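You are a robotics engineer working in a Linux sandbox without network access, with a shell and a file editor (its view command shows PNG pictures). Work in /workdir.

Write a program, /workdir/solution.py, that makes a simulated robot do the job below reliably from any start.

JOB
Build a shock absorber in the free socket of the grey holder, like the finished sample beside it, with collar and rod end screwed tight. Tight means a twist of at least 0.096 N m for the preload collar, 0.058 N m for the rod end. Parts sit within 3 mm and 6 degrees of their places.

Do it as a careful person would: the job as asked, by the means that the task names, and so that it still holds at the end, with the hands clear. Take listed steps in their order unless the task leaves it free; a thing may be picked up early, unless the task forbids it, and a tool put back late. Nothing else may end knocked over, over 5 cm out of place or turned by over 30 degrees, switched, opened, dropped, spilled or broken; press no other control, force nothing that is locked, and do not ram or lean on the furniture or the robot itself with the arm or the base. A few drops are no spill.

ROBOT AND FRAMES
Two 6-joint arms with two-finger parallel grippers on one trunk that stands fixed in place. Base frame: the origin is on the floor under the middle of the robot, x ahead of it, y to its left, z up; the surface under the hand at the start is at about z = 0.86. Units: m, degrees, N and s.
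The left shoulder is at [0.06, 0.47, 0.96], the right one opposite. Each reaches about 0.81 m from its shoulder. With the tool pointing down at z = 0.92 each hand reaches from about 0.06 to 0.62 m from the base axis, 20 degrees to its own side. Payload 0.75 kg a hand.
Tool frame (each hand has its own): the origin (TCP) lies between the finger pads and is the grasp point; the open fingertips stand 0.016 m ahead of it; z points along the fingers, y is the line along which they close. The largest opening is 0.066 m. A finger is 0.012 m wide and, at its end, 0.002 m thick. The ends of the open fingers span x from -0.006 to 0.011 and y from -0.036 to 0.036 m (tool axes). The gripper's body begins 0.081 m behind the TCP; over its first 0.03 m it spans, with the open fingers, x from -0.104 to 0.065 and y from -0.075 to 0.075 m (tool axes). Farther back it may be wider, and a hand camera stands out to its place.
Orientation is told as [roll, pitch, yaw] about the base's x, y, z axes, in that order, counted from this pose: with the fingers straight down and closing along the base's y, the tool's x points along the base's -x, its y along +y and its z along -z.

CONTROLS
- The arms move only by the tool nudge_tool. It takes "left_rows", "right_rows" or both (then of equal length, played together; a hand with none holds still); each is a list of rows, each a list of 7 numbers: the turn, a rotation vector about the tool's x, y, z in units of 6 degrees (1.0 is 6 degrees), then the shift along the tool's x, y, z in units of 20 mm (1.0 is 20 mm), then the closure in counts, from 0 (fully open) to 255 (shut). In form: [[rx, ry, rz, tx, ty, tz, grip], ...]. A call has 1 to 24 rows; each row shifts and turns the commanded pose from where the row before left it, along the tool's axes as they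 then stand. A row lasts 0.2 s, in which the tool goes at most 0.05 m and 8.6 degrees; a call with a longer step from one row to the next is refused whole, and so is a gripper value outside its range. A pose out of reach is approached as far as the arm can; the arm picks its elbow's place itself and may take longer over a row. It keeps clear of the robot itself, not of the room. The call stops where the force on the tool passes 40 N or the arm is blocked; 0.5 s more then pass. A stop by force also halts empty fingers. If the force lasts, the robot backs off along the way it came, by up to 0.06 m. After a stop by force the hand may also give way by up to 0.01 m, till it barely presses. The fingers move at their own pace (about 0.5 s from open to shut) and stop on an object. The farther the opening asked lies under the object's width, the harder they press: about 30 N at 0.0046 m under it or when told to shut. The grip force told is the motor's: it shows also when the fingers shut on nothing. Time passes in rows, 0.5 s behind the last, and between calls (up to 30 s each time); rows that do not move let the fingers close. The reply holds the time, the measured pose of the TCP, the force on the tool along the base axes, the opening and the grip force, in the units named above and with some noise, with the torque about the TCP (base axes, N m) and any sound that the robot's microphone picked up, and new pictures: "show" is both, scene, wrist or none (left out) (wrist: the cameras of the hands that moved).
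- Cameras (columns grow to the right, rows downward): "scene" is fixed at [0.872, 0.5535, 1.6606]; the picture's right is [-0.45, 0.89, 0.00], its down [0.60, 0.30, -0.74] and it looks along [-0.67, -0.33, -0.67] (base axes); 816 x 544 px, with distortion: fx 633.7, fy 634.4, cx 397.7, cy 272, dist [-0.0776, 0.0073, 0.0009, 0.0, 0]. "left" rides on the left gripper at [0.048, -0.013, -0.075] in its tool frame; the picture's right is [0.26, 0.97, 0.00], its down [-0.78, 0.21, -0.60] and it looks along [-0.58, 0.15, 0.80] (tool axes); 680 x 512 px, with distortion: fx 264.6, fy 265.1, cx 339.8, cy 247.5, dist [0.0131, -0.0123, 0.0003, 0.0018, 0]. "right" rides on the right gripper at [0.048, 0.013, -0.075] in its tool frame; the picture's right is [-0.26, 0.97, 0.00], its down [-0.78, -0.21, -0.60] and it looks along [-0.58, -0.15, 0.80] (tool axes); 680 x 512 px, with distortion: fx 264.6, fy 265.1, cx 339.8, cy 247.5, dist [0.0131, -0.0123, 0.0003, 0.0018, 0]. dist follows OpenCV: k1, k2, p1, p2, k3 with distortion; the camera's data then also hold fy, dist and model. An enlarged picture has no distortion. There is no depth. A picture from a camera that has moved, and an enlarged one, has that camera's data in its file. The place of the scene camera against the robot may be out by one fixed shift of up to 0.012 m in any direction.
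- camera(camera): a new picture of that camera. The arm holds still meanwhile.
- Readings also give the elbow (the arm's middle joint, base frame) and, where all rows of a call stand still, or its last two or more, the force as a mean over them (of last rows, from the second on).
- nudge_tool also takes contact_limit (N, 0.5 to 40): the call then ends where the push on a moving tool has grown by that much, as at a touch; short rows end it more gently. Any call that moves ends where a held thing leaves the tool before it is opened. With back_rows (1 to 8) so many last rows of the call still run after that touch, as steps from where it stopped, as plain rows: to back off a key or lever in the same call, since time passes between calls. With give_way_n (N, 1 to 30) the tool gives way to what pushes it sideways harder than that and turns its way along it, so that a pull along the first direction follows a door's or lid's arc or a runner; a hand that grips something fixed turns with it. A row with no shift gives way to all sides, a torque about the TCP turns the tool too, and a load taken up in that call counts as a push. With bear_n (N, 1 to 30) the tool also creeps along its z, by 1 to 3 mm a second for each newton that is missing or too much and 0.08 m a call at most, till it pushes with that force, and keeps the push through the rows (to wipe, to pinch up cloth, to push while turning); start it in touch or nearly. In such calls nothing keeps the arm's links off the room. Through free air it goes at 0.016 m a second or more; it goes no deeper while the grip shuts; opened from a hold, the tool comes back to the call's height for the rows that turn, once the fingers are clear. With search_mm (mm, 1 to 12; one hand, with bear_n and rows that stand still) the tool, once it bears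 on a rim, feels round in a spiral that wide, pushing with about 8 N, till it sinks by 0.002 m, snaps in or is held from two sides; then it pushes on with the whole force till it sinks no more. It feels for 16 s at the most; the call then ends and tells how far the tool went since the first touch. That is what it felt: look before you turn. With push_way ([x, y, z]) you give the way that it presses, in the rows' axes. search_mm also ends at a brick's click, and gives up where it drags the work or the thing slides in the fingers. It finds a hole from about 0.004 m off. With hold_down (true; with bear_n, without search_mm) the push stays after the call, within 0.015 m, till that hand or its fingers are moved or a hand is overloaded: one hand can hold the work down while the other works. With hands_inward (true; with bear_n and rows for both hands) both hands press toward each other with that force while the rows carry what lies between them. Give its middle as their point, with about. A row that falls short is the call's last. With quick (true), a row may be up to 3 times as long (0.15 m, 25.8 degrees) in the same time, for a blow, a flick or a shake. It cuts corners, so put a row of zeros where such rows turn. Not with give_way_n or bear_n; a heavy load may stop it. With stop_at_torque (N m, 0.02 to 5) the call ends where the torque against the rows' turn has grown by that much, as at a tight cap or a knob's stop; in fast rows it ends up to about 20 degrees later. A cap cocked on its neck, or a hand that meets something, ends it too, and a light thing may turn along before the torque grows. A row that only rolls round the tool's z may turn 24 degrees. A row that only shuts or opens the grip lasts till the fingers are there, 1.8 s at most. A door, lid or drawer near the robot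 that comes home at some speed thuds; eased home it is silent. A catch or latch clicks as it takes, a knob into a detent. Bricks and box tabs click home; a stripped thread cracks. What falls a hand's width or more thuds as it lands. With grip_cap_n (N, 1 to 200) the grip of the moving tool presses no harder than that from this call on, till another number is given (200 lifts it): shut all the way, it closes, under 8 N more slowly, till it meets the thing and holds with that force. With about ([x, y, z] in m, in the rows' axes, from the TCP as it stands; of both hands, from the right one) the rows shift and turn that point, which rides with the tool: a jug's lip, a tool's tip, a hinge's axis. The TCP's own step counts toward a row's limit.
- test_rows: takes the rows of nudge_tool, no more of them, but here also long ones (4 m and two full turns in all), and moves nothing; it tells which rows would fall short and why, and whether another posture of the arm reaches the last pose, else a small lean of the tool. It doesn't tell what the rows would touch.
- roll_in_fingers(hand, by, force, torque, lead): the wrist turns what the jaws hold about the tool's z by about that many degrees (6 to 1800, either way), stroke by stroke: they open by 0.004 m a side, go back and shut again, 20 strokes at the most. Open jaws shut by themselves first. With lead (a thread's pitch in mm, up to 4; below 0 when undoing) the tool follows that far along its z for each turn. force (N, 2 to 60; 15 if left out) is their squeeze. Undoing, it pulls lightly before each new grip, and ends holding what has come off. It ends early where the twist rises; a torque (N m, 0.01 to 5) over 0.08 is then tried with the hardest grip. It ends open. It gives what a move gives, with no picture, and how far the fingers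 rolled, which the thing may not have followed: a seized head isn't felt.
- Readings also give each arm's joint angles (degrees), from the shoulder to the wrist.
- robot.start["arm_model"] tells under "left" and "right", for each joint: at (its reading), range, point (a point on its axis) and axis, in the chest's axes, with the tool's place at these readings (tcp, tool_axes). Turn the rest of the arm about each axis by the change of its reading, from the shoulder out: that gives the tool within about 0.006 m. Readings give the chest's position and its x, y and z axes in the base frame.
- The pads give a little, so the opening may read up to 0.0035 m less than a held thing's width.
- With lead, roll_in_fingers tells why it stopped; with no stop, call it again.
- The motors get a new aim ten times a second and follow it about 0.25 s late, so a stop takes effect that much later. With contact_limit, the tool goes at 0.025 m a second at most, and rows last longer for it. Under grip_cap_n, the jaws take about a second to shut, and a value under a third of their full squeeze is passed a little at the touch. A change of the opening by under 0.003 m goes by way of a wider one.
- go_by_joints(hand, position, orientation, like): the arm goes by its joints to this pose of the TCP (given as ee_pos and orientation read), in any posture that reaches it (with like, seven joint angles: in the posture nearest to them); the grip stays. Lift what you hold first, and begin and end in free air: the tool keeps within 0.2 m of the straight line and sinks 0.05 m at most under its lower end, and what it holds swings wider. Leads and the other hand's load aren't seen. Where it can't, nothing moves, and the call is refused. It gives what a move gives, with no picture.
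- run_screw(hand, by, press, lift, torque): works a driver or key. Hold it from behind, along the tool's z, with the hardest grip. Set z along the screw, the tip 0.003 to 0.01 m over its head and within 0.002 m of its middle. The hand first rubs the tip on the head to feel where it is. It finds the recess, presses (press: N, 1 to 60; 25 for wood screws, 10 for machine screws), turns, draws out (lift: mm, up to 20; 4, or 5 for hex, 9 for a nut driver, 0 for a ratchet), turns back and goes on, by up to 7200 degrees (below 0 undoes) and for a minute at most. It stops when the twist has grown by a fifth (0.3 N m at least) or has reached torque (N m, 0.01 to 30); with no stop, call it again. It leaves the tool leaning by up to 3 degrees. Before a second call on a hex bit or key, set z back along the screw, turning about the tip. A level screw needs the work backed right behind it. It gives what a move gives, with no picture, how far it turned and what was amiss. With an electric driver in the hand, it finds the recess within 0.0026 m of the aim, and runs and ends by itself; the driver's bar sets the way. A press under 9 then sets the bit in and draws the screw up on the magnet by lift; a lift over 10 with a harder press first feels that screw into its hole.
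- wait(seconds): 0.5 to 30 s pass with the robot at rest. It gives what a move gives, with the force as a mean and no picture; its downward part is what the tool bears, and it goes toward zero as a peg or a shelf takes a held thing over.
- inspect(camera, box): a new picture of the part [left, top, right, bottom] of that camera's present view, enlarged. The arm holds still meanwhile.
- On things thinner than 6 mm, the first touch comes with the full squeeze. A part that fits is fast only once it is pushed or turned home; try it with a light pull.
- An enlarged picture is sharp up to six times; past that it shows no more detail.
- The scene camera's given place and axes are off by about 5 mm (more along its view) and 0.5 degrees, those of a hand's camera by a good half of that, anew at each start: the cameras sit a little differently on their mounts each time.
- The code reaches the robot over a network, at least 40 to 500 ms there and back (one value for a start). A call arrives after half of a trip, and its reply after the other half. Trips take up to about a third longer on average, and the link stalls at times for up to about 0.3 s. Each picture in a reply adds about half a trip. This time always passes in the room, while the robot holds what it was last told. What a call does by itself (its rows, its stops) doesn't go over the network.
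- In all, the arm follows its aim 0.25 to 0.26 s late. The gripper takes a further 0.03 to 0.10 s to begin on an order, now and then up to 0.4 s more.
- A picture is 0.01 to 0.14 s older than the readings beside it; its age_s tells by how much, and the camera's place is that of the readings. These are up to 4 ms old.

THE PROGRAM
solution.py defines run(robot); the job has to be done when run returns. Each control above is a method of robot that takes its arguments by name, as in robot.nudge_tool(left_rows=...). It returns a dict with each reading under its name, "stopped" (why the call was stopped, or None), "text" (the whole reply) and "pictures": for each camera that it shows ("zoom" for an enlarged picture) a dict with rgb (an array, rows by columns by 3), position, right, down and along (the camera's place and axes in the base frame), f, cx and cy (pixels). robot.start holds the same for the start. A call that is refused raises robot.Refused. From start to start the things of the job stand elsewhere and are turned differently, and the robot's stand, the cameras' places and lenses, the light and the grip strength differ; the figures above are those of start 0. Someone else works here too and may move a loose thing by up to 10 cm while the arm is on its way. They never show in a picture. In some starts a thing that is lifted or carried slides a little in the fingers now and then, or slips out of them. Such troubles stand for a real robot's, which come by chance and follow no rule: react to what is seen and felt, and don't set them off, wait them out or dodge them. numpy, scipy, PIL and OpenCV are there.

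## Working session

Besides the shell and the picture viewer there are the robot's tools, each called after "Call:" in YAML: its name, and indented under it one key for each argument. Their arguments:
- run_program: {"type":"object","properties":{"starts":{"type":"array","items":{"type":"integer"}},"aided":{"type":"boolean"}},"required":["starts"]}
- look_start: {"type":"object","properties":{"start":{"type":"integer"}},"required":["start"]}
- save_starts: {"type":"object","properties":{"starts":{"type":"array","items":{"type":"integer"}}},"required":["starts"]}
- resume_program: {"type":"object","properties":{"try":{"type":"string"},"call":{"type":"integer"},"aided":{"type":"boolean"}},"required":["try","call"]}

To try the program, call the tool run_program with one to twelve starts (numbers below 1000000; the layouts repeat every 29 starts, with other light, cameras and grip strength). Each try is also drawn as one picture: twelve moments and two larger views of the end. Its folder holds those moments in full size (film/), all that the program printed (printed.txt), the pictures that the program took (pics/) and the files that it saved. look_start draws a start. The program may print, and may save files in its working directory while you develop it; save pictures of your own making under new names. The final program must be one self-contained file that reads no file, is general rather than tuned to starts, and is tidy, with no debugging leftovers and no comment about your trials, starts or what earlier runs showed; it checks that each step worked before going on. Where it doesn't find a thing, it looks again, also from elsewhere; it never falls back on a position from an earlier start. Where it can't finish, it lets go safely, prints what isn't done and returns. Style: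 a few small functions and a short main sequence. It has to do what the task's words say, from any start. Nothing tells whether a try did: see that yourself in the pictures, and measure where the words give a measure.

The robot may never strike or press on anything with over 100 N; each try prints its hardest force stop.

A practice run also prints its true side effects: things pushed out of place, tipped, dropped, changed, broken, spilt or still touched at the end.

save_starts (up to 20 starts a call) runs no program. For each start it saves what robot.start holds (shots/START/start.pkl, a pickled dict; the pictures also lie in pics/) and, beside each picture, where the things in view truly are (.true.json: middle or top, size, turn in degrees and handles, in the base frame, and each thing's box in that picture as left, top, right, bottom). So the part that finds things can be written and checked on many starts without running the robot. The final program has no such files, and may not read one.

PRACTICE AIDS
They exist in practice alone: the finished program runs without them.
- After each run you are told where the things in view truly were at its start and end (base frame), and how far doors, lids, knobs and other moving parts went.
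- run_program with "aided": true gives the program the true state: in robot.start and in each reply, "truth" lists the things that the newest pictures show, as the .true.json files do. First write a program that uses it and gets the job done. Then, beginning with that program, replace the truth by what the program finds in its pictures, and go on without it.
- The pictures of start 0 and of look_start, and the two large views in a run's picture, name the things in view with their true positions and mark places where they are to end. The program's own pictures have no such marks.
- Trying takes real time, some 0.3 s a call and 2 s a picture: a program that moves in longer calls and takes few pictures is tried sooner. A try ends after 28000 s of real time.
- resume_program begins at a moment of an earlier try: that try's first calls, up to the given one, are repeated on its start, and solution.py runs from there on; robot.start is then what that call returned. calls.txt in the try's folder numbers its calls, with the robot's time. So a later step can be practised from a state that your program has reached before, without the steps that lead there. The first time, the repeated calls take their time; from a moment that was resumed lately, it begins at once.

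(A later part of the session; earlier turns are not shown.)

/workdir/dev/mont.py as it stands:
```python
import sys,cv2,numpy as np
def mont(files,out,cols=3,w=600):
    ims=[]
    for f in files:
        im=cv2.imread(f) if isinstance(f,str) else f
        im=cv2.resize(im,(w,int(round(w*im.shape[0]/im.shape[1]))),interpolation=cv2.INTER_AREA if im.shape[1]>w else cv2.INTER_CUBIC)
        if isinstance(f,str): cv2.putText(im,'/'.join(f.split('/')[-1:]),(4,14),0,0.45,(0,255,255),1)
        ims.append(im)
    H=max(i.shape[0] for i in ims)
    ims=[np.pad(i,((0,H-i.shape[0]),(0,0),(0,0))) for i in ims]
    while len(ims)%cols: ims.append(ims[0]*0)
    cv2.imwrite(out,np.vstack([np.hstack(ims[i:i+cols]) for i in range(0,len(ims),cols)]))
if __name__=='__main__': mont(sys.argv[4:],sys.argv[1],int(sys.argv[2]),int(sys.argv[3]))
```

```bash
cd /workdir && cat src/d_arm.py src/e_plan.py
```

```text
# ---------------------------------------------------------------- arms

JOINTS = [0, 1, 3, 4, 5, 6]
SAG = np.array([0, 2.05, 1.5, 5, 3, 0])  # how far a joint gives under the hand, per metre of lever
STICK = np.array([0.12, 0.65, 0.1, 0, 0, 0])  # how far friction lets a joint trail its command
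FINGERS_DOWN = pose(turn=(0, 180, 0))
CORNER = np.array([9.5, 0, 15.8])  # the lower corner of a leaning hand's fingertips, tool frame
OPEN, BENCH = 66, 860


def hand_pose(point, heading, lean):
    """The tool with its fingertips' lower corner at the point, leaning forward along the heading."""
    return pose(point, (0, 0, heading)) @ pose(turn=(0, -lean, 0)) @ FINGERS_DOWN @ pose(-CORNER)


def heading_of(T):
    return np.degrees(np.arctan2(-T[0, 1], T[1, 1]))


def between(A, B, shift=25, turn=6):
    """Evenly spaced poses from A, which is left out, to B."""
    x = twist(inv(A) @ B)
    count = max(1, int(np.ceil(max(norm(x[:3]) / shift, norm(x[3:]) / turn))))
    return [A @ screw(x * (i + 1) / count) for i in range(count)]


def zoom_box(picture, camera, points, margin):
    """The part of a camera's picture that holds these points with a margin (mm) round them."""
    seen = apply(inv(camera), points)
    depth = np.maximum(seen[:, 2:], 20)
    uv = [picture["cx"], picture["cy"]] + picture["f"] * seen[:, :2] / depth
    size, pad = np.array(picture["rgb"].shape[1::-1]), margin * picture["f"] / depth
    low, high = np.clip((uv - pad).min(0), 0, size), np.clip((uv + pad).max(0), 0, size)
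    extent = size * np.clip(((high - low) / size).max(), 1 / 6, 1)
    corner = np.clip((low + high - extent) / 2, 0, size - extent)
    return [int(v) for v in (*corner, *(corner + extent))]


class Arm:
    """One arm: turns poses in the work frame into rows, and readings into poses in the work frame."""

    def __init__(self, robot, hand):
        start, model = robot.start, robot.start["arm_model"][hand]
        self.robot, self.hand, self.side = robot, hand, 1 if hand == "left" else -1
        chest = 1000 * np.array(start["chest position"])
        self.axes, self.pivots = unit(np.array(model["axis"])[JOINTS]), 1000 * np.array(model["point"])[JOINTS] + chest
        self.zero, self.range = np.array(model["at"])[JOINTS], np.array(model["range"])[JOINTS].T
        self.tool_zero = pose(1000 * np.array(model["tcp"]) + chest,
                              Rotation.from_matrix(np.transpose(model["tool_axes"])).as_rotvec(degrees=True))
        self.stand, self.offsets, self.mount, self.sightings = up(-BENCH), np.zeros(6), np.eye(4), []
        self.bias, self.way, self.grip, self.lens = np.zeros(6), np.zeros(6), OPEN, start["pictures"][hand]
        self.read(start)
        self.told_camera = inv(self.reading) @ camera_pose(self.lens)
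        self.command = self.forward(self.q + self.sag(self.q))[0]

    def forward(self, q):
        """The tool's pose in the base frame, and its twist per degree of each joint."""
        T, axes, pivots = np.eye(4), [], []
        for axis, pivot, angle in zip(self.axes, self.pivots, q - self.zero):
            axes.append(T[:3, :3] @ axis)
            pivots.append(apply(T, pivot))
            step = pose(turn=axis * angle)
            step[:3, 3] = pivot - apply(step, pivot)
            T = T @ step
        T = T @ self.tool_zero
        return T, np.c_[np.radians(np.cross(axes, T[:3, 3] - np.array(pivots))), axes].T

    def backward(self, T, q):
        for _ in range(25):
            now, jacobian = self.forward(q)
            error = np.r_[T[:3, 3] - now[:3, 3], twist(T @ inv(now))[3:]]
            step = np.linalg.solve(jacobian.T @ jacobian + 1e-4 * np.eye(6), jacobian.T @ error)
            q = q + step * min(1, 20 / (abs(step).max() + 1e-9))
            if abs(step).max() < 1e-3:
                break
        return q

    def sag(self, q):
        T, jacobian = self.forward(q)
        weight = T[:3, :3] @ [-20, 0, -110]
        return SAG * (np.degrees(jacobian[2]) + np.cross(jacobian[3:].T, weight)[:, 2]) / 1000

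    def tool(self, q=None):
        return self.stand @ self.forward((self.q if q is None else q) + self.offsets)[0]

    def joints(self, T, near):
        return self.backward(inv(self.stand) @ T, near + self.offsets) - self.offsets

    def read(self, reply):
        turn = Rotation.from_euler("xyz", reply[self.hand + "_orientation"], degrees=True).as_rotvec(degrees=True)
        self.reading = pose(1000 * np.array(reply[self.hand + "_ee_pos"]), turn) @ FINGERS_DOWN
        self.q = self.backward(self.reading, np.array(reply[self.hand + "_joint angles"])[JOINTS])
        self.opening, self.reply = 1000 * reply[self.hand + "_opening"], reply

    def lead(self, q):
        """How far the command has to lie beyond these joint angles for the arm to get there."""
        return self.sag(q) + self.bias + STICK * self.way

    def send(self, commands, grip=None, **options):
        """Plays commanded base-frame poses as rows."""
        self.grip = self.grip if grip is None else grip
        while commands:
            chain = [self.command]
            for T in commands:
                chain += between(chain[-1], T, 48, 8.4)
            chain, commands = chain[:25], chain[25:]
            steps = [twist(inv(A) @ B) for A, B in zip(chain, chain[1:])]
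            rows = [[*(x[3:] / 6), *(x[:3] / 20), max(255 * (1 - self.grip / 65.9), 0)] for x in steps]
            self.read(self.robot.nudge_tool(**{self.hand + "_rows": np.array(rows).tolist()}, **options))
            cut_short = self.reply["stopped"] or "out of reach" in self.reply["text"]
            self.command = self.forward(self.q + self.lead(self.q))[0] if cut_short else chain[-1]
            if self.reply["stopped"]:
                raise Trouble(self.reply["stopped"])

    def follow(self, path, grip=None, free=True):
        """Moves the tool through work-frame poses; a free move also teaches how far the joints fall short."""
        q, commands = self.q, []
        for T in path:
            q, last = self.joints(T, q), q
            self.way = np.where(abs(q - last) > 0.08, np.sign(q - last), self.way)
            commands.append(self.forward(q + self.lead(q))[0])
        self.send(commands, grip)
        if free:
            self.bias = np.clip(self.bias + 0.4 * np.clip(q - self.q, -1.5, 1.5), -2.5, 2.5)

    def hold_on(self):
        """Makes the next move go on from the present command without a jump."""
        self.bias = np.clip(self.bias + self.backward(self.command, self.q) - self.q - self.lead(self.q), -2.5, 2.5)

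    def move(self, T, stride, grip=None):
        self.follow(between(self.tool(), T, stride), grip)

    def edge(self, shift):
        """Shifts the tool by a few mm from its command; the level part goes by the joints that stick least."""
        q = self.backward(self.command, self.q)
        jacobian, ease = self.forward(q)[1], np.array([0, 0, 0.15, 1, 1, 0])
        level = self.stand[:3, :3] @ jacobian[:3] * ease * [[1], [1], [0.3]]
        step = ease * np.linalg.lstsq(np.r_[level, 0.2 * np.eye(6)], np.r_[shift[:2], np.zeros(7)], rcond=None)[0]
        step += np.linalg.solve(jacobian, np.r_[self.stand[2, :3] * shift[2], 0, 0, 0])
        if step[1] * self.way[1] < 0:
            step[1], self.way[1] = step[1] - 1.6 * STICK[1] * self.way[1], -self.way[1]
        goal = self.forward(q + np.clip(step, -5, 5))[0]
        self.send([goal @ up(0, 1), goal])  # the roll makes the arm heed a small step

    def settle(self, point, goal, within, height=np.inf, tries=8):
        """Brings a point of the tool frame near a goal, sideways and in height; each step lands a little off."""
        for _ in range(tries):
            error = goal - apply(self.tool(), point)
            if norm(error[:2]) < within and abs(error[2]) < height:
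                break
            self.edge(np.clip(0.7 * error * [1, 1, abs(error[2]) > height], -5, 5))

    def sink(self, point, goal, stride):
        """Lowers a point of the tool frame to a goal, keeping it over the goal; tells whether it got there."""
        lag = 0
        while lag < 16 and (lag < 3 or self.reply[self.hand + "_ft_force"][2] < 6):
            error = goal - apply(self.tool(), point)
            if error[2] > -0.8:
                return True
            step = max(error[2], -stride)
            self.edge(np.r_[np.clip(0.6 * error[:2], -1, 1), step])
            lag = max(lag - step - (goal - apply(self.tool(), point) - error)[2], 0)
        return False

    def set_grip(self, opening, force=200, rows=3):
        self.send([self.command] * rows, opening, grip_cap_n=force)

    def torque(self, waits=0):
        """The clockwise torque (N m) that the fingers put on an upright thing, as a mean over some waits."""
        replies = [self.robot.wait(seconds=0.5) for _ in range(waits)] or [self.reply]
        moment = np.mean([reply[self.hand + "_moment"] for reply in replies], 0)
        return moment @ self.reading[:3, 2] / self.reading[2, 2]  # the last joint has the least friction

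    def swing(self, T):
        """A free move by the joints to a base-frame pose, which also makes the command known again."""
        angles = Rotation.from_matrix((T @ FINGERS_DOWN)[:3, :3]).as_euler("xyz", degrees=True)
        self.read(self.robot.go_by_joints(hand=self.hand, position=(T[:3, 3] / 1000).tolist(), orientation=angles.tolist(),
                                          like=list(self.robot.start[self.hand + "_joint angles"])))
        self.command, self.bias = T, np.zeros(6)

    def look(self, points, margin, screens=()):
        """A view from the hand's camera, enlarged round these work-frame points."""
        tool = self.tool()
        box = zoom_box(self.lens, tool @ self.mount @ self.told_camera, np.reshape(points, (-1, 3)), margin)
        picture = self.robot.inspect(camera=self.hand, box=box)["pictures"]["zoom"]
        camera = tool @ self.mount @ inv(self.reading) @ camera_pose(picture)
        return View(picture, camera, [*moved(fingers(self.opening), tool), *screens])

    def find_mount(self):
        """Measures from the open fingers how the camera sits on the hand; tells whether that worked."""
        tool, shape = self.tool(), fingers(self.opening)
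        view = self.look(apply(tool, [(0, y, z) for y in (-35, 35) for z in (16, -12)]), 12)
        view.screens = []
        start = scan(view, shape, [tool @ pose((x, 0, z)) for x in (-4, 0, 4) for z in (-5, 0, 5)], 10)[1]
        found = fit(view, shape, tool, start, [4, 4, 4, 0.2, 0.2, 0.2])
        if found.score > 0.5:
            self.mount = inv(found.pose) @ tool @ self.mount
        return found.score > 0.5

    def measure(self, shape, guesses, span, radius, spread, screens=(), enough=0.5):
        """Looks for a shape near the guessed poses, and farther off if it fits badly there."""
        best = None
        for radius, spread in ((radius, spread), (radius + 10, np.multiply(spread, [4, 4, 3, 2, 2, 1]))):
            view = self.look(apply(guesses[0], [(0, 0, z) for z in span]), 17 + radius, screens)
            found = fit(view, shape, *scan(view, shape, guesses, radius), spread)
            best = found if best is None or found.score > best.score + 0.05 else best
            if best.score > enough:
                break
        return best

    def see(self, part, guesses, *more, **options):
        turned = [T @ up(0, yaw) for T in guesses for yaw in part.yaws]
        return self.measure(part.shape, turned, (part.foot, part.height), *more, **options)

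    def sight(self, radius, screens=()):
        """Looks at the holder to learn where the hand truly is; tells whether it was there."""
        view = self.look([(x, y, z) for x in (-30, 30) for y, z in ((-100, 0), (30, 0), (-72, 140))], 5 + radius / 2, screens)
        ray, doubt = unit(view.camera[:3, 3] - [0, 0, 40]), radius / 20
        guesses = [up(40) @ pose(ray * nearer * doubt, ray * roll * doubt) @ up(-40)
                   for roll in (0, -2, 2, -4, 4) for nearer in (0, -12, 12)]
        found = fit(view, HOLDER, np.eye(4), scan(view, HOLDER, guesses, radius, 3)[1], [30] * 3 + [5] * 3, 12)
        if found.score > 0.5:
            self.learn(inv(found.pose) @ self.tool(), found.doubt)
        return found.score > 0.5

    def learn(self, tool, doubt):
        """Takes in where the tool was seen to be, and refits the joints' offsets and the arm's stand."""
        weight = np.linalg.cholesky(inv(doubt + np.diag([0.5, 0.5, 0.5, 0.2, 0.2, 0.2]) ** 2)).T
        self.sightings.append((self.q, inv(tool), weight))
        usual = [1.5, 0.5, 0.5, 2.5, 1.5, 2.5, 20, 20, 5, 0.4, 0.4, 10]
        upright = pose([*inv(self.stand)[:2, 3], BENCH])

        def errors(x):
            stand = inv(upright @ screw(x[6:]))
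            seen = [w @ twist(stand @ self.forward(q + x[:6])[0] @ back) for q, back, w in self.sightings]
            return np.r_[np.ravel(seen), x / usual]

        x = least_squares(errors, np.r_[self.offsets, np.zeros(6)], loss="soft_l1", max_nfev=15).x
        self.offsets, self.stand = x[:6], inv(upright @ screw(x[6:]))
        local = np.diag([1.2, 1.2, 1.2, 0.35, 0.35, 0.35]) ** 2
        self.stand = screw(local @ inv(local + doubt) @ twist(tool @ inv(self.tool()))) @ self.stand


# ---------------------------------------------------------------- keeping clear

def hand_points(opening):
    """Points all over the hand in the tool frame: fingers, rail, both camera housings and wrist."""
    points = [(x, side * (opening / 2 + y), 15.8 - back)
              for back in range(0, 91, 10) for side in (1, -1) for y in (0, min(2 + 0.4 * back, 30))
              for x in (-2 - 0.33 * back, 3, 35 if 55 < back < 85 else 10 + 0.2 * back)]
    points += [(x, y, z) for x in (-35, 0, 35) for y in range(-75, 76, 15) for z in (-81, -96, -111)]
    points += [(x, y, z) for x in (-104, -80, -55, 50, 65) for y in range(-30, 31, 15) for z in (-70, -90, -111)]
    return np.r_[points, *(ring(45, z, 12) for z in (-130, -160, -190))]


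def gap(points, posts):
    """The least distance of these points from upright posts, each given as x, y, radius and height."""
    x, y, radius, height = np.transpose(posts)[:, :, None]
    aside, above = np.hypot(points[:, 0] - x, points[:, 1] - y) - radius, points[:, 2] - height
    return np.where((aside > 0) & (above > 0), np.hypot(aside, above), np.maximum(aside, above)).min()


def room(arm, T, points, posts):
    """The margin (mm) of a tool pose to the posts and the bench, to the arm's reach and to a straight wrist."""
    tool, placed = inv(arm.stand) @ T, apply(T, points)
    wrist = apply(tool, [0, 0, -200]) - arm.pivots[1]
    slope = np.arcsin(wrist[2] / norm(wrist)) - np.arccos(min(norm(wrist) / 606, 1))
    out = unit(wrist * [1, 1, 0])
    bend = tool[:3, 2] @ (np.sin(slope) * out - np.cos(slope) * UP) + 0.35 * abs(tool[:3, 2] @ np.cross(UP, out))
    return min(gap(placed, posts), placed[points[:, 2] < -50, 2].min(),
               602 - norm(wrist), norm(wrist[:2]) - 130, 90 * (bend - 0.24))


def outward(arm, point):
    """The heading from the arm's shoulder to a point."""
    x, y, _ = point - apply(arm.stand, arm.pivots[1])
    return np.degrees(np.arctan2(y, x))


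def ahead(heading):
    return apply(up(0, heading), [1, 0, 0])


def glide(A, B, stride=30):
    """Tool poses from A to B on which the wrist goes straight and the hand turns by way of facing ahead."""
    wrists, turn = apply(A, [0, 0, -200]), heading_of(B) - heading_of(A)
    shift, tilt = apply(B, [0, 0, -200]) - wrists, twist(inv(A) @ up(0, -turn) @ B)[3:]
    count = int(max(norm(shift) / stride, norm((B - A)[:3, 3]) / stride, (abs(turn) + norm(tilt)) / 7)) + 1
    level = pose(-wrists) @ A @ up(-200)
    return [pose(wrists + t * shift, (0, 0, t * turn)) @ level @ pose(turn=t * tilt) @ up(200)
            for t in np.arange(1, count + 1) / count]


def route(arm, start, goal, posts, points):
    """The shortest way that keeps clear of the posts: out and up, across, down and in."""
    ends = [(T, room(arm, T, points, posts)) for T in (start, goal)]

    def lack(A, B):
        return max(0, *(min(25, *(margin + 0.2 * norm((T - end)[:3, 3]) for end, margin in ends)) - room(arm, T, points, posts)
                        for T in glide(A, B, 15)))

    def exits(T):
        back = unit(T[:3, 2] * [1, 1, 0])
        shifts = {(max(height - T[2, 3], 0), distance) for height in (0, 80, 120, 160, 200, 250) for distance in (0, 50, 110)}
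        turns = [pose(rise * UP - distance * back) @ T for rise, distance in shifts]
        return [(A, lack(T, A), norm((A - T)[:3, 3])) for A in turns]

    choices = [(A, B, max(a, b), near + far + norm((A - B)[:3, 3])) for A, a, near in exits(start) for B, b, far in exits(goal)]
    best = np.inf, None, None, None
    for A, B, worst, length in sorted(choices, key=lambda c: 30 * c[2] + c[3]):
        if 30 * worst + length >= best[0]:
            break
        worst = max(worst, lack(A, B))
        best = min(best, (30 * worst + length, worst, A, B), key=lambda entry: entry[0])
    _, worst, A, B = best
    if worst > 14:
        raise Trouble(f"the {arm.hand} hand has no clear way")
    return glide(start, A) + glide(A, B) + glide(B, goal)
```

```bash
cd /workdir && cat src/f_job.py; cat dev/hooks.py
```

```text
# ---------------------------------------------------------------- the bench

# Fingertips, heading and lean of the left hand, which the right one mirrors: lookouts in the base frame
# with their height over the bench, close views in the work frame.
LOOKOUTS = [((200, 170, 290), -10, 28), ((330, 330, 270), -60, 35), ((230, 150, 270), -10, 10), ((280, 80, 240), 0, 30)]
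CLOSE_VIEWS = [((-110, 30, 200), -25, 20), ((-130, 110, 185), -55, 35), ((-170, 0, 170), 0, 30),
               ((-150, -60, 180), 15, 25), ((-120, 20, 170), -20, 40)]
SEARCHED = np.stack(np.meshgrid(np.arange(200, 640, GRID), np.arange(-500, 400, GRID), [BENCH]), -1)[:, :, 0]
# Posts to keep clear of: the holder, the build, and the back of the bench with its tools and bottles.
HOLDER_POSTS, BUILD_POSTS = [(0, -72, 16, 146), (0, 0, 40, 8), (0, -72, 40, 8)], [(0, 0, 17, 31), (0, 0, 15, 146)]
BACK_POSTS = [(10070, 0, 10000, 36), (130, -120, 60, 108), (130, -270, 65, 75)]


class Bench:
    """What is known of the things on the bench, and how the hands move and look among them."""

    def __init__(self, robot):
        self.robot, self.arms = robot, [Arm(robot, hand) for hand in ("left", "right")]
        self.places, self.block, self.done, self.build, self.axis = {}, [], [], [], np.eye(4)

    def posts(self, without=None):
        """What stands about besides the build."""
        loose = [(*self.places[p.name][:2, 3], max(p.width / 2, 10), p.height)
                 for p in PARTS if p.name in self.places and p is not without]
        return HOLDER_POSTS + BACK_POSTS + self.block + loose

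    def travel(self, arm, goal, grip=None, load=()):
        """Takes a hand to the goal, once the other one is out of the way."""
        self.park(self.arms[arm is self.arms[0]])
        points = np.r_[hand_points(max(arm.grip, arm.opening, grip or 0)), np.reshape(load, (-1, 3))]
        arm.follow(route(arm, arm.tool(), goal, self.posts() + BUILD_POSTS, points), grip)

    def park(self, arm):
        home = pose((250, arm.side * 420, BENCH + 290)) @ FINGERS_DOWN
        if norm(arm.command - home) > 1:
            if arm.sightings:
                arm.follow(route(arm, arm.tool(), arm.stand @ home, self.posts() + BUILD_POSTS, hand_points(arm.opening)))
            arm.swing(home)

    def look_out(self, arm, point, heading, lean):
        mirrored = hand_pose(np.multiply(point, [1, arm.side, 1]), arm.side * heading, lean)
        self.travel(arm, arm.stand @ up(BENCH) @ mirrored, OPEN)

    def look_close(self, arm, point, heading, lean):
        goal = hand_pose(np.multiply(point, [1, arm.side, 1]) - [0, 20, 0], arm.side * heading, lean)
        wrist = apply(goal, [0, 0, -200]) - apply(arm.stand, arm.pivots[1])
        too_far = max(norm(wrist[:2]) - np.sqrt(580 ** 2 - wrist[2] ** 2), 0)
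        self.travel(arm, pose(-too_far * unit(wrist * [1, 1, 0])) @ goal, OPEN)

    def find_holder(self, arm):
        """Puts the arm's work frame on the holder, which it knows by the sample's spring."""
        stand = arm.stand
        for lookout in LOOKOUTS:
            self.look_out(arm, *lookout)
            area = apply(stand, SEARCHED)
            for place in likely_places(arm.look(area[::20, ::20], 0), SAMPLE_SPRING, area)[:3]:
                arm.stand = SAMPLE_AT @ pose(-place) @ stand
                if arm.sight(45):
                    return
            arm.stand = stand
        raise Trouble("the holder is not to be seen")

    def calibrate(self, arm):
        """Learns how the camera sits on the hand, where the holder is, and how far the arm's readings err."""
        for point, heading, _ in LOOKOUTS:
            self.look_out(arm, point, heading, 0)
            if arm.find_mount():
                break
        self.find_holder(arm)
        for view in CLOSE_VIEWS:
            self.look_close(arm, *view)
            arm.sight(25)
        if len(arm.sightings) < 3:
            raise Trouble("the holder is not seen well enough")

    def survey(self):
        """Looks over the bench from one lookout after the other, until it knows where all loose parts are."""
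        for lookout, arm in product(LOOKOUTS, self.arms[::-1]):
            missing = [part for part in PARTS if part.name not in [*self.places, *self.done]]
            if not missing:
                return
            self.look_out(arm, *lookout)
            arm.sight(15, self.build)
            area = apply(arm.stand, SEARCHED) * [1, 1, 0]
            view = arm.look(area[::20, ::20], 0, moved(drum(19, 0, 150), SAMPLE_AT) + drum(19, 0, 150 if self.build else 32))
            for part in missing:
                places = [place for place in likely_places(view, part, area) if gap(place[None], self.posts()) > -3]
                for place in places[:3]:
                    found = arm.see(part, [pose(place)], 20, [15, 15, 1.5, 0.3, 0.3, 10], enough=0)
                    if found.score > 0.45:
                        self.places[part.name] = pose(found.pose[:3, 3] * [1, 1, 0], (0, 0, twist(found.pose)[5]))
                        self.block = self.block or [(*found.pose[:2, 3], 29, 26)] * (part.shape is BODY)
                        break

    def locate(self, part):
        """Tells whether the part stands loose on the bench, and looks for it if need be."""
        if part.name not in self.places:
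            self.survey()
        return part.name in self.places

    def free_spot(self, part):
        """An empty spot in front of the holder, as near the robot's middle as may be."""
        spots = np.array([(x, y, 0) for x in (-140, -110) for y in range(-160, 161, 20)])
        return max(spots, key=lambda spot: min(gap(spot[None], self.posts(part)), 55)
                   - 0.1 * abs(apply(inv(self.arms[0].stand), spot)[1]))

    def sight(self, arm, screens):
        if arm.sight(15, self.build + screens):
            self.axis = np.eye(4)

    def find_axis(self, arm, screens):
        """Measures how the build, or else the empty socket, stands."""
        shape, span = (self.build, (45, 126)) if self.build else (HOLDER, (0, 45))
        found = arm.measure(shape, [self.axis], span, 2, [1.2, 1.2, 0.8, 0.7, 0.7, 2], screens, 0.42)
        if found.score > 0.3:
            self.axis = found.pose

    def seated(self, arm, part, height):
        """Checks that the part sits on the build near this height; tells its pose there."""
        if self.build:
            self.find_axis(arm, moved(drum(part.width / 2, part.foot, part.height), self.axis @ up(height)))
        guesses = [self.axis @ up(height + z) for z in (0, -3, 3)]
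        found = arm.see(part, guesses, 2, [1, 1, 3, 1, 1, 10], moved(self.build, self.axis), 0.45)
        where = inv(self.axis) @ found.pose
        if found.score < 0.35 or norm(where[:2, 3]) > 3 or not part.seat - 2.5 < where[2, 3] < part.rest + 2.5:
            raise Trouble(f"the {part.name} is not seen in its place")
        return where


# ---------------------------------------------------------------- carrying a part

HEADINGS = range(-110, 111, 5)
Way = namedtuple("Way", "score margin arm lean take put")


def passing_height(part):
    """The least height at which the part passes over what it goes on."""
    return 30 - part.foot if part.shape is BODY else 126.2


def plan_way(bench, part, source, spot=None):
    """The way with the most room to take the part at the source and set it on the build, or down at a spot."""
    points, posts, ways = hand_points(part.width + 18), bench.posts(part), []
    ends = [(source[:3, 3], (0, 35), posts + BUILD_POSTS),
            (np.zeros(3), (part.seat, passing_height(part) + 20), posts) if spot is None else (spot, (0, 30), posts + BUILD_POSTS)]
    for arm, lean in product(bench.arms, range(15, 51, 5)):
        def merit(heading, place, heights, posts):
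            margin = min(room(arm, hand_pose(place + (part.hold + z) * UP, heading, lean), points, posts) for z in heights)
            aside = abs(heading - outward(arm, place))
            return min(margin, 16, 3 * margin - 20) - 0.04 * aside - max(aside - 110, 0), margin

        takes, puts = ({heading: merit(heading, *end) for heading in HEADINGS} for end in ends)
        for take in HEADINGS:
            put = take - 5 * round(twist(source)[5] / 5) if part.shape is BODY else max(puts, key=puts.get)
            if put in puts:
                scores, margins = zip(takes[take], puts[put])
                ways.append(Way(sum(scores) - 0.15 * abs(lean - 30), min(margins), arm, lean, take, put))
    return max(ways, key=lambda way: way.score)


def let_go(arm, part):
    arm.set_grip(part.width + 14)
    arm.move(pose(12 * UP - 25 * ahead(heading_of(arm.tool()))) @ arm.tool(), 8)


class Carry:
    """One hand with one part, from taking it to letting it go; `held` is the part's pose in the tool frame."""

    def __init__(self, bench, part, way):
        self.bench, self.part, self.way, self.arm = bench, part, way, way.arm
        self.source, self.held = bench.places[part.name], None

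    def deliver(self, spot=None):
        """Sets the part on the build or down at a spot; after trouble it goes back where it came from."""
        try:
            self.pick()
            self.set_in() if spot is None else self.set_down(spot, self.way.put)
        finally:
            if self.holding():
                self.set_down(self.source[:3, 3], self.way.take)

    def holding(self):
        return self.held is not None and self.arm.grip == 0 and self.arm.opening > self.part.width / 3

    def find(self, radius, spread):
        """Measures the part on the bench from close by."""
        part, expected = self.part, self.source
        found = self.arm.see(part, [expected], radius, spread)
        if found.score < 0.42:
            self.bench.places.clear()
            raise Trouble(f"the {part.name} is not where it was seen")
        self.source = self.bench.places[part.name] = found.pose
        if norm((found.pose - expected)[:2, 3]) > 15:
            raise Trouble(f"the {part.name} has moved")

    def pick(self):
        arm, part, forward = self.arm, self.part, ahead(self.way.take)

        def grasp(above=0):
            spot = apply(self.source, part.hold * UP) + (0.5 if part.height < 30 else 4) * forward
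            return hand_pose(spot + above * (UP - 0.5 * forward), self.way.take, self.way.lean)

        self.bench.travel(arm, grasp(35), OPEN)
        self.find(10, [5, 5, 1.5, 0.3, 0.3, 10])
        arm.move(grasp(8), 10, part.width + 18)
        self.find(2, [2, 2, 1, 0.3, 0.3, 3])
        arm.sink(CORNER, apply(grasp(), CORNER), 4)
        arm.settle(CORNER, apply(grasp(), CORNER), 1.2, tries=2)
        arm.set_grip(0, part.squeeze, 7)
        self.held = inv(arm.tool()) @ self.bench.places.pop(part.name)
        self.held[1, 3] -= apply(self.held, part.hold * UP)[1]
        arm.move(up(40) @ arm.tool(), 8)
        self.check()

    def check(self, screens=()):
        """Measures how the part lies in the hand; it may have slid or swung between the pads."""
        if not self.holding():
            raise Trouble(f"the {self.part.name} is not in the hand")
        tool = self.arm.tool()
        found = self.arm.see(self.part, [tool @ self.held], 2, [1.5, 1.5, 1.5, 2, 2, 10], screens, 0)
        if found.score < 0.55:
            swung = [tool @ up(10) @ pose(turn=(0, angle, 0)) @ up(-10) @ self.held for angle in sorted(range(-30, 31, 6), key=abs)]
            other = self.arm.see(self.part, swung, 12, [5, 2, 5, 8, 8, 10], screens, 0)
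            found = other if other.score > found.score + 0.05 else found
        if found.score > 0.3:
            self.held = inv(tool) @ found.pose

    def shape(self):
        return moved(self.part.shape, self.arm.tool() @ self.held)

    def tool_for(self, T, heading):
        """The tool pose that holds the part at T, turned about its axis to suit the heading."""
        x, y, _ = (hand_pose((0, 0, 0), heading, self.way.lean) @ self.held)[:3, 0]
        yaw = np.degrees(np.arctan2(y, x))
        return T @ up(0, 60 * round(yaw / 60) if self.part.shape is BODY else yaw) @ inv(self.held)

    def travel(self, goal):
        rims = np.r_[ring(self.part.width / 2, self.part.foot, 8), ring(self.part.width / 2, self.part.height, 8)]
        self.bench.travel(self.arm, goal, load=apply(self.held, rims))
        self.check()

    def set_down(self, spot, heading):
        """Stands the part on the bench."""
        self.travel(self.tool_for(pose(spot + 30 * UP), heading))
        self.arm.move(self.tool_for(pose(spot + 25 * UP), heading), 6)
        self.arm.sink(apply(self.held, self.part.foot * UP), spot + (self.part.foot - 2) * UP, 4)
        let_go(self.arm, self.part)
        self.bench.places[self.part.name] = pose(spot)

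    def set_in(self):
        """Brings the part over the build, lowers it to where it rests and lets go."""
        arm, part, bench = self.arm, self.part, self.bench

        def over(height):
            return self.tool_for(bench.axis @ up(passing_height(part) + height), self.way.put)

        def spot(height):
            return apply(bench.axis, (height + part.foot) * UP)

        self.travel(pose(-60 * ahead(self.way.put)) @ over(20))
        bench.sight(arm, self.shape())
        arm.move(over(20), 10)
        for _ in range(4):
            try:
                arm.move(over(7), 3)
                self.check()
                bench.find_axis(arm, self.shape())
                foot = apply(self.held, part.foot * UP)
                arm.sink(foot, spot(part.meet + 2.5), 7)
                arm.settle(foot, spot(part.meet), 0.5)
                if arm.sink(foot, spot(max(part.meet - 4, part.rest - 1)), 2.5):
                    arm.sink(foot, spot(part.rest), 7)
                self.check(moved(bench.build or SOCKET, bench.axis))
                if (inv(bench.axis) @ arm.tool() @ self.held)[2, 3] < part.rest + 2.5:
                    return let_go(arm, part)
            finally:
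                if self.holding():
                    arm.move(over(20), 10)
        raise Trouble(f"the {part.name} does not go on")


def bring(bench, part):
    """Takes the part to the build, by way of a free spot if that gives more room; tells which arm did."""
    source = bench.places[part.name]
    way = plan_way(bench, part, source)
    if way.margin < 8 and part.shape is not BODY:
        spot = bench.free_spot(part)
        first, then = plan_way(bench, part, source, spot), plan_way(bench, part, pose(spot))
        if min(first.margin, then.margin) > way.margin + 3:
            Carry(bench, part, first).deliver(spot)
            way = then
    if way.margin < -3:
        raise Trouble(f"there is no room to take the {part.name}")
    Carry(bench, part, way).deliver()
    return way.arm


# ---------------------------------------------------------------- screwing

def plan_strokes(bench, part, height):
    """The arm, lean and headings for a long clockwise stroke round the build."""
    points, strokes = hand_points(part.width + 14), []
    for arm, lean in product(bench.arms, range(20, 56, 5)):
        easiest = outward(arm, np.zeros(3))
        free = [h for h in HEADINGS if room(arm, hand_pose(height * UP, h, lean), points, bench.posts()) > 9]
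        for run in np.split(free, np.flatnonzero(np.diff(free) > 5) + 1):
            strokes += [(min(first - last, 105) - abs(lean - 35) - 0.3 * max(first - easiest, easiest - last),
                         (arm, lean, first, last)) for first in run for last in run if first > last + 15]
    if not strokes:
        raise Trouble(f"there is no room to turn the {part.name}")
    return max(strokes, key=lambda entry: entry[0])[1]


def arc(spot, start, end, lean):
    return [hand_pose(spot, heading, lean) for heading in np.linspace(start, end, int(abs(end - start) / 7) + 2)]


def turn(arm, part, spot, start, end, lean, torques):
    """Grips the part and turns it; tells the heading reached, and whether the part withstood its torque."""
    arm.settle(CORNER, spot, 2, 1.8, 3)
    arm.hold_on()
    arm.set_grip(0)
    stages, stuck = np.linspace(start, end, int((start - end) / 36) + 2), False
    for a, b in zip(stages, stages[1:]):  # in stages, because a stuck part would roll the fingers off
        arm.follow(arc(spot - UP, a, b, lean), free=False)
        idle = np.median(torques)
        torques.append(arm.torque())
        stuck = torques[-1] - idle > 0.6 * part.torque and arm.torque(4) - idle > part.torque
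        if stuck:
            break
    arm.follow(arc(spot, b, b, lean), part.width + 14, free=False)
    return b, stuck


def tighten(bench, part, where):
    """Screws the part down stroke by stroke, until it has withstood its torque on its seat three times."""
    hold = 0.5 if part.shape is COLLAR else 10
    arm, lean, first, last = plan_strokes(bench, part, part.seat + hold)
    heading, torques, tight = (first + last) / 2, [0.02] * 3, 0

    def spot():
        return apply(bench.axis, (where[2, 3] + hold) * UP)

    bench.travel(arm, hand_pose(spot() + 20 * UP - 40 * ahead(heading), heading, lean), part.width + 14)
    bench.sight(arm, moved(part.shape, where))
    where = bench.seated(arm, part, where[2, 3])
    arm.move(hand_pose(spot(), heading, lean), 6)
    try:
        for count in range(1, 121):
            square = first - (first - twist(bench.axis @ where)[5]) % 90  # where the pads meet the eye's flats
            start = square if part.shape is ROD_END and square > last + 30 else first
            arm.follow(arc(spot(), heading, start, lean))
            heading, stuck = turn(arm, part, spot(), start, last, lean, torques)
            where = where @ up(0, heading - start)
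            if stuck or count % 3 == 0:
                where = bench.seated(arm, part, where[2, 3])
            tight += stuck and where[2, 3] < part.seat + 1
            if tight == 3:
                return where
        raise Trouble(f"the {part.name} does not get tight")
    finally:
        let_go(arm, part)


# ---------------------------------------------------------------- the job

def mount(bench, part):
    """Puts one part in its place for good, with a fresh look and a new try after any trouble."""
    released = False
    for attempt in range(8):
        try:
            if not released and bench.locate(part):
                arm, released = bring(bench, part), True
            else:
                arm, released = bench.arms[attempt % 2], False
                bench.look_close(arm, *CLOSE_VIEWS[attempt % len(CLOSE_VIEWS)])
                bench.sight(arm, [])
            where = bench.seated(arm, part, part.rest)
            if part.torque:
                where = tighten(bench, part, where)
            bench.build = bench.build + moved(part.shape, where if bench.build else np.eye(4))
            return bench.done.append(part.name)
        except (Trouble, bench.robot.Refused) as trouble:
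            reason = trouble
    raise reason


def withdraw(bench):
    for arm in bench.arms:
        try:
            bench.park(arm)
        except (Trouble, bench.robot.Refused) as trouble:
            print(f"The {arm.hand} hand could not be parked: {trouble}.")


def run(robot):
    bench = Bench(robot)
    try:
        withdraw(bench)
        for arm in bench.arms:
            bench.calibrate(arm)
        for part in PARTS:
            mount(bench, part)
        print("The shock absorber is built, with collar and rod end tight.")
    except (Trouble, robot.Refused) as trouble:
        print(f"Not done: {', '.join(p.name for p in PARTS if p.name not in bench.done)}; {trouble}.")
    withdraw(bench)
import pickle,os,time,sys,types,builtins,functools,traceback
_m=types.ModuleType('devtypes'); sys.modules['devtypes']=_m; _m.Piece=Piece; Piece.__module__='devtypes'
_log=open('log.txt','w',buffering=1)
def log(*a): builtins.print(*a,file=_log)
np.set_printoptions(suppress=True,linewidth=220,precision=1)
_fit=fit; _N=[0]
def draw(view,shape,T):
    im=np.clip(view.rgb,0,255).astype(np.uint8)[...,::-1].copy()
    for u in view.edges(shape,T)[0]: cv2.circle(im,tuple(np.round(u*16).astype(int)),14,(0,255,0),-1,cv2.LINE_AA,4)
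    return im
def label(shape):
    for k,v in globals().items():
        if v is shape and k.isupper(): return k
    return 'BUILD' if len(shape)>=len(BODY) and shape[0].planes.shape==BODY[0].planes.shape and np.allclose(shape[0].planes,BODY[0].planes) else 'FINGERS'
def fit(view,shape,expected,start,spread,reach=8):
    f=_fit(view,shape,expected,start,spread,reach); _N[0]+=1
    who=next((fr.name for fr in traceback.extract_stack()[::-1] if fr.name not in('fit','measure','see','g')),'')
    log(f'  fit{_N[0]:03d} {who} {label(shape)} {f.score:.2f} off',twist(inv(expected)@f.pose),'at',f.pose[:3,3])
    cv2.imwrite(f'fit{_N[0]:03d}.jpg',draw(view,shape,f.pose))
    pickle.dump(dict(shape=[tuple(p) for p in shape] if label(shape) in('BUILD','FINGERS') else None,label=label(shape),who=who,pose=f.pose,expected=expected,start=start,spread=spread,score=f.score,views=[pack(view)]),open(f'fit{_N[0]:03d}.pkl','wb'))
    return f
def pack(v): return dict(png=cv2.imencode('.png',v.picture['rgb'])[1],f=v.f,cx=v.centre[0],cy=v.centre[1],camera=v.camera,screens=[tuple(p) for p in v.screens],**getattr(v,'info',{}))
_init=View.__init__
def _keep(s,picture,*a): _init(s,picture,*a); s.picture=picture
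View.__init__=_keep
_look=Arm.look
def _look2(s,*a):
    v=_look(s,*a); v.info=dict(tool=s.tool(),opening=s.opening,hand=s.hand,mount=s.mount,q=s.q); return v
Arm.look=_look2
def state(arm):
    o=arm.reply;h=arm.hand
    return f"{h[0]} n={arm.robot.n} t={o['t']:.0f} corner {apply(arm.tool(),CORNER)} F {o[h+'_ft_force']} open {arm.opening:.1f} q {arm.q.round().astype(int)}"
def spy(owner,name,show):
    f=owner[name] if isinstance(owner,dict) else getattr(owner,name)
    def g(*a,**k):
        try: r=f(*a,**k)
        except Trouble as e:
            if not getattr(e,'told',0): e.told=1; log('!! TROUBLE in',name,':',e); builtins.print('trouble:',str(e)[:90])
            raise
        s=show(r,*a,**k)
        if s is not None: log(name,s)
        return r
    owner.__setitem__(name,g) if isinstance(owner,dict) else setattr(owner,name,g)
G=globals()
def _lp(r,view,part,area):
    if not hasattr(view,'saved'): view.saved=1; pickle.dump(dict(views=[pack(view)]),open(f'wide{_N[0]:03d}.pkl','wb'))
    return part.name+' '+str(r[:4,:2].round().astype(int).tolist())
spy(G,'likely_places',_lp)
spy(G,'plan_way',lambda w,b,p,*a:f"--- {p.name} {w.arm.hand} lean {w.lean} take {w.take} put {w.put} margin {w.margin:.0f} {a[1:]}")
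spy(G,'plan_strokes',lambda r,*a:f"{r[0].hand} {r[1:]}")
spy(G,'route',lambda r,arm,s,g,posts,pts:f"{len(r)} rows least room {min(room(arm,T,pts,posts) for T in r):.0f} ends {room(arm,s,pts,posts):.0f} {room(arm,g,pts,posts):.0f}")
spy(G,'turn',lambda r,arm,p,spot,start,end,lean,tq:f"{start:.0f}>{r[0]:.0f} {'STUCK' if r[1] else ''} tq {[round(float(x),2) for x in tq[-3:]]} idle {np.median(tq):.2f} off {apply(arm.tool(),CORNER)-spot}")
spy(Arm,'torque',lambda r,arm,waits=0:f"mean {r:.2f} open {arm.opening:.1f} grip {arm.reply[arm.hand+'_grip_force']}" if waits else None)
spy(Arm,'sink',lambda r,arm,p,g,s:f"{r} err {apply(arm.tool(),p)-g} "+state(arm))
spy(Arm,'settle',lambda r,arm,p,g,w,*a,**k:f"err {apply(arm.tool(),p)-g}" if w!=2 else None)
spy(Arm,'send',lambda *a,**k:None)
spy(Arm,'learn',lambda r,arm,*a:f"{arm.hand} offsets {arm.offsets} origin {twist(inv(arm.stand))}")
spy(Bench,'travel',lambda r,b,arm,g,*a,**k:f"err {(arm.tool()-g)[:3,3]} "+state(arm))
spy(Bench,'seated',lambda r,b,arm,p,h:f"{p.name} {twist(r)}")
spy(Carry,'check',lambda r,c,*a:f"held {twist(c.held)} open {c.arm.opening:.1f}")
for n in('find','set_in','set_down','pick'): spy(Carry,n,lambda *a,**k:None)
for n in('find_holder','calibrate'): spy(Bench,n,lambda *a,**k:None)
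for n in('tighten','bring'): spy(G,n,lambda *a,**k:None)
class Counted:
    def __init__(s,r): s.r=r; s.n=0; s.start=r.start; s.Refused=r.Refused
    def __getattr__(s,k):
        f=getattr(s.r,k)
        def g(**kw):
            try: o=f(**kw)
            except s.Refused as e: log('!! REFUSED',k,e); builtins.print('refused',k); raise
            s.n+=1
            extra=[l for l in o.get('text','').splitlines() if not any(l.startswith(x+':') for x in o)]
            if k!='inspect' and (extra or o.get('stopped')) and k!='wait': log('   >>',s.n,k,o.get('stopped'),extra)
            return o
        return g
def save(bench,name):
    r=bench.robot
    d=dict(job={k:v for k,v in vars(bench).items() if k not in('robot','arms')},arms=[{k:v for k,v in vars(a).items() if k!='robot'} for a in bench.arms],start=r.start,n=r.n,N=_N[0])
    pickle.dump(d,open(f'{name}.pkl','wb')); log('== saved',name,'at call',r.n,'real %.0f'%(time.time()-_T0),'cpu %.0f'%time.process_time())
def restore(robot,path):
    d=pickle.load(open(path,'rb')); robot.start=d['start']; robot.n=d['n']; _N[0]=d['N']; b=Bench.__new__(Bench); vars(b).update(d['job']); b.robot=robot; b.arms=[]
    for v in d['arms']: a=Arm.__new__(Arm); vars(a).update(v); a.robot=robot; b.arms.append(a)
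    return b
_T0=time.time(); _mount=mount
def mount(bench,part):
    save(bench,'before_'+part.name.split()[-1]); _mount(bench,part)
_run=run
def run(robot): _run(Counted(robot)); log('== end real %.0f'%(time.time()-_T0),'cpu %.0f'%time.process_time())
```

```bash
cd /workdir && cat dev/lib.py; ls runs/024_start89 | head -20; ls runs/024_start89/film; python3 - <<'E'
import cv2,numpy as np
d='runs/024_start89/'
ims=[cv2.resize(cv2.imread(d+f'fit{n:03d}.jpg'),(510,384)) for n in (112,113,114,115,117,119,121,124,127)]
for im,n in zip(ims,(112,113,114,115,117,119,121,124,127)): cv2.putText(im,str(n),(5,25),0,0.8,(0,0,255),2)
cv2.imwrite('view/a.png',np.vstack([np.hstack(ims[i:i+3]) for i in (0,3,6)]))
E
```

```text
import glob,pickle,json,sys,time
for f in sorted(glob.glob('/workdir/src/[a-y]_*.py')): exec(compile(open(f).read(),f,'exec'))
np.set_printoptions(suppress=True,linewidth=220,precision=2)
from mont import mont
def draw(view,items,k=1,raw=None):
    im=np.clip(view.rgb if raw is None else raw,0,255).astype(np.uint8)[...,::-1].copy()
    if k!=1: im=cv2.resize(im,None,fx=k,fy=k,interpolation=cv2.INTER_CUBIC)
    for (shape,T),col in zip(items,[(0,255,0),(255,0,255),(255,255,0),(0,0,255)]*3):
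        for u in view.edges(shape,T)[0]: cv2.circle(im,tuple(np.round(((u+.5)*k-.5)*16).astype(int)),16,col,-1,cv2.LINE_AA,4)
    return im
def tool_pose(o,h):
    T=pose(1000*np.array(o[h+'_ee_pos'])); T[:3,:3]=Rotation.from_euler('xyz',o[h+'_orientation'],degrees=True).as_matrix()@np.diag([-1.,1,-1]); return T
def pic(png):
    j=json.load(open(png[:-4]+'.json')); j['rgb']=cv2.imread(png)[...,::-1].copy(); return j
def zooms(run): return sorted(glob.glob(f'/workdir/runs/{run}/pics/*_zoom.png'))
def load_fit(path):
    d=pickle.load(open(path,'rb')); vs=[]
    for v in d['views']:
        raw=cv2.imdecode(v['png'],1); V=View(dict(rgb=raw,f=v['f'],cx=v['cx'],cy=v['cy']),v['camera'],[Piece(*p) for p in v['screens']]); V.raw=raw; V.info=v; vs.append(V)
    d['views']=vs; return d
def crop(view,shape,T,pad=25,size=420,dots=True):
    uv=view.pixels(apply(T,np.concatenate([p.edges[:,0] for p in shape]))); c=(uv.min(0)+uv.max(0))/2; r=(uv.max(0)-uv.min(0)).max()/2+pad; k=size/(2*r)
    M=np.array([[k,0,size/2-k*c[0]],[0,k,size/2-k*c[1]]]); im=cv2.warpAffine(np.clip(255*(view.raw/255.)**.7,0,255).astype(np.uint8)[...,::-1].copy(),M,(size,size),flags=cv2.INTER_CUBIC)
    if dots:
        for u in view.edges(shape,T)[0]: cv2.circle(im,tuple(np.round((M@np.r_[u,1])*16).astype(int)),20,(0,255,0),-1,cv2.LINE_AA,4)
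    return im[::-1,::-1].copy()
before_body.pkl
before_collar.pkl
before_cup.pkl
before_end.pkl
before_spring.pkl
before_stop.pkl
calls.txt
film
film.png
fit001.jpg
fit001.pkl
fit002.jpg
fit002.pkl
fit003.jpg
fit003.pkl
fit004.jpg
fit004.pkl
fit005.jpg
fit005.pkl
fit006.jpg
00_0s.png
01_41s.png
02_66s.png
03_103s.png
04_148s.png
05_213s.png
06_268s.png
07_372s.png
08_519s.png
09_679s.png
10_755s.png
11_874s.png
```

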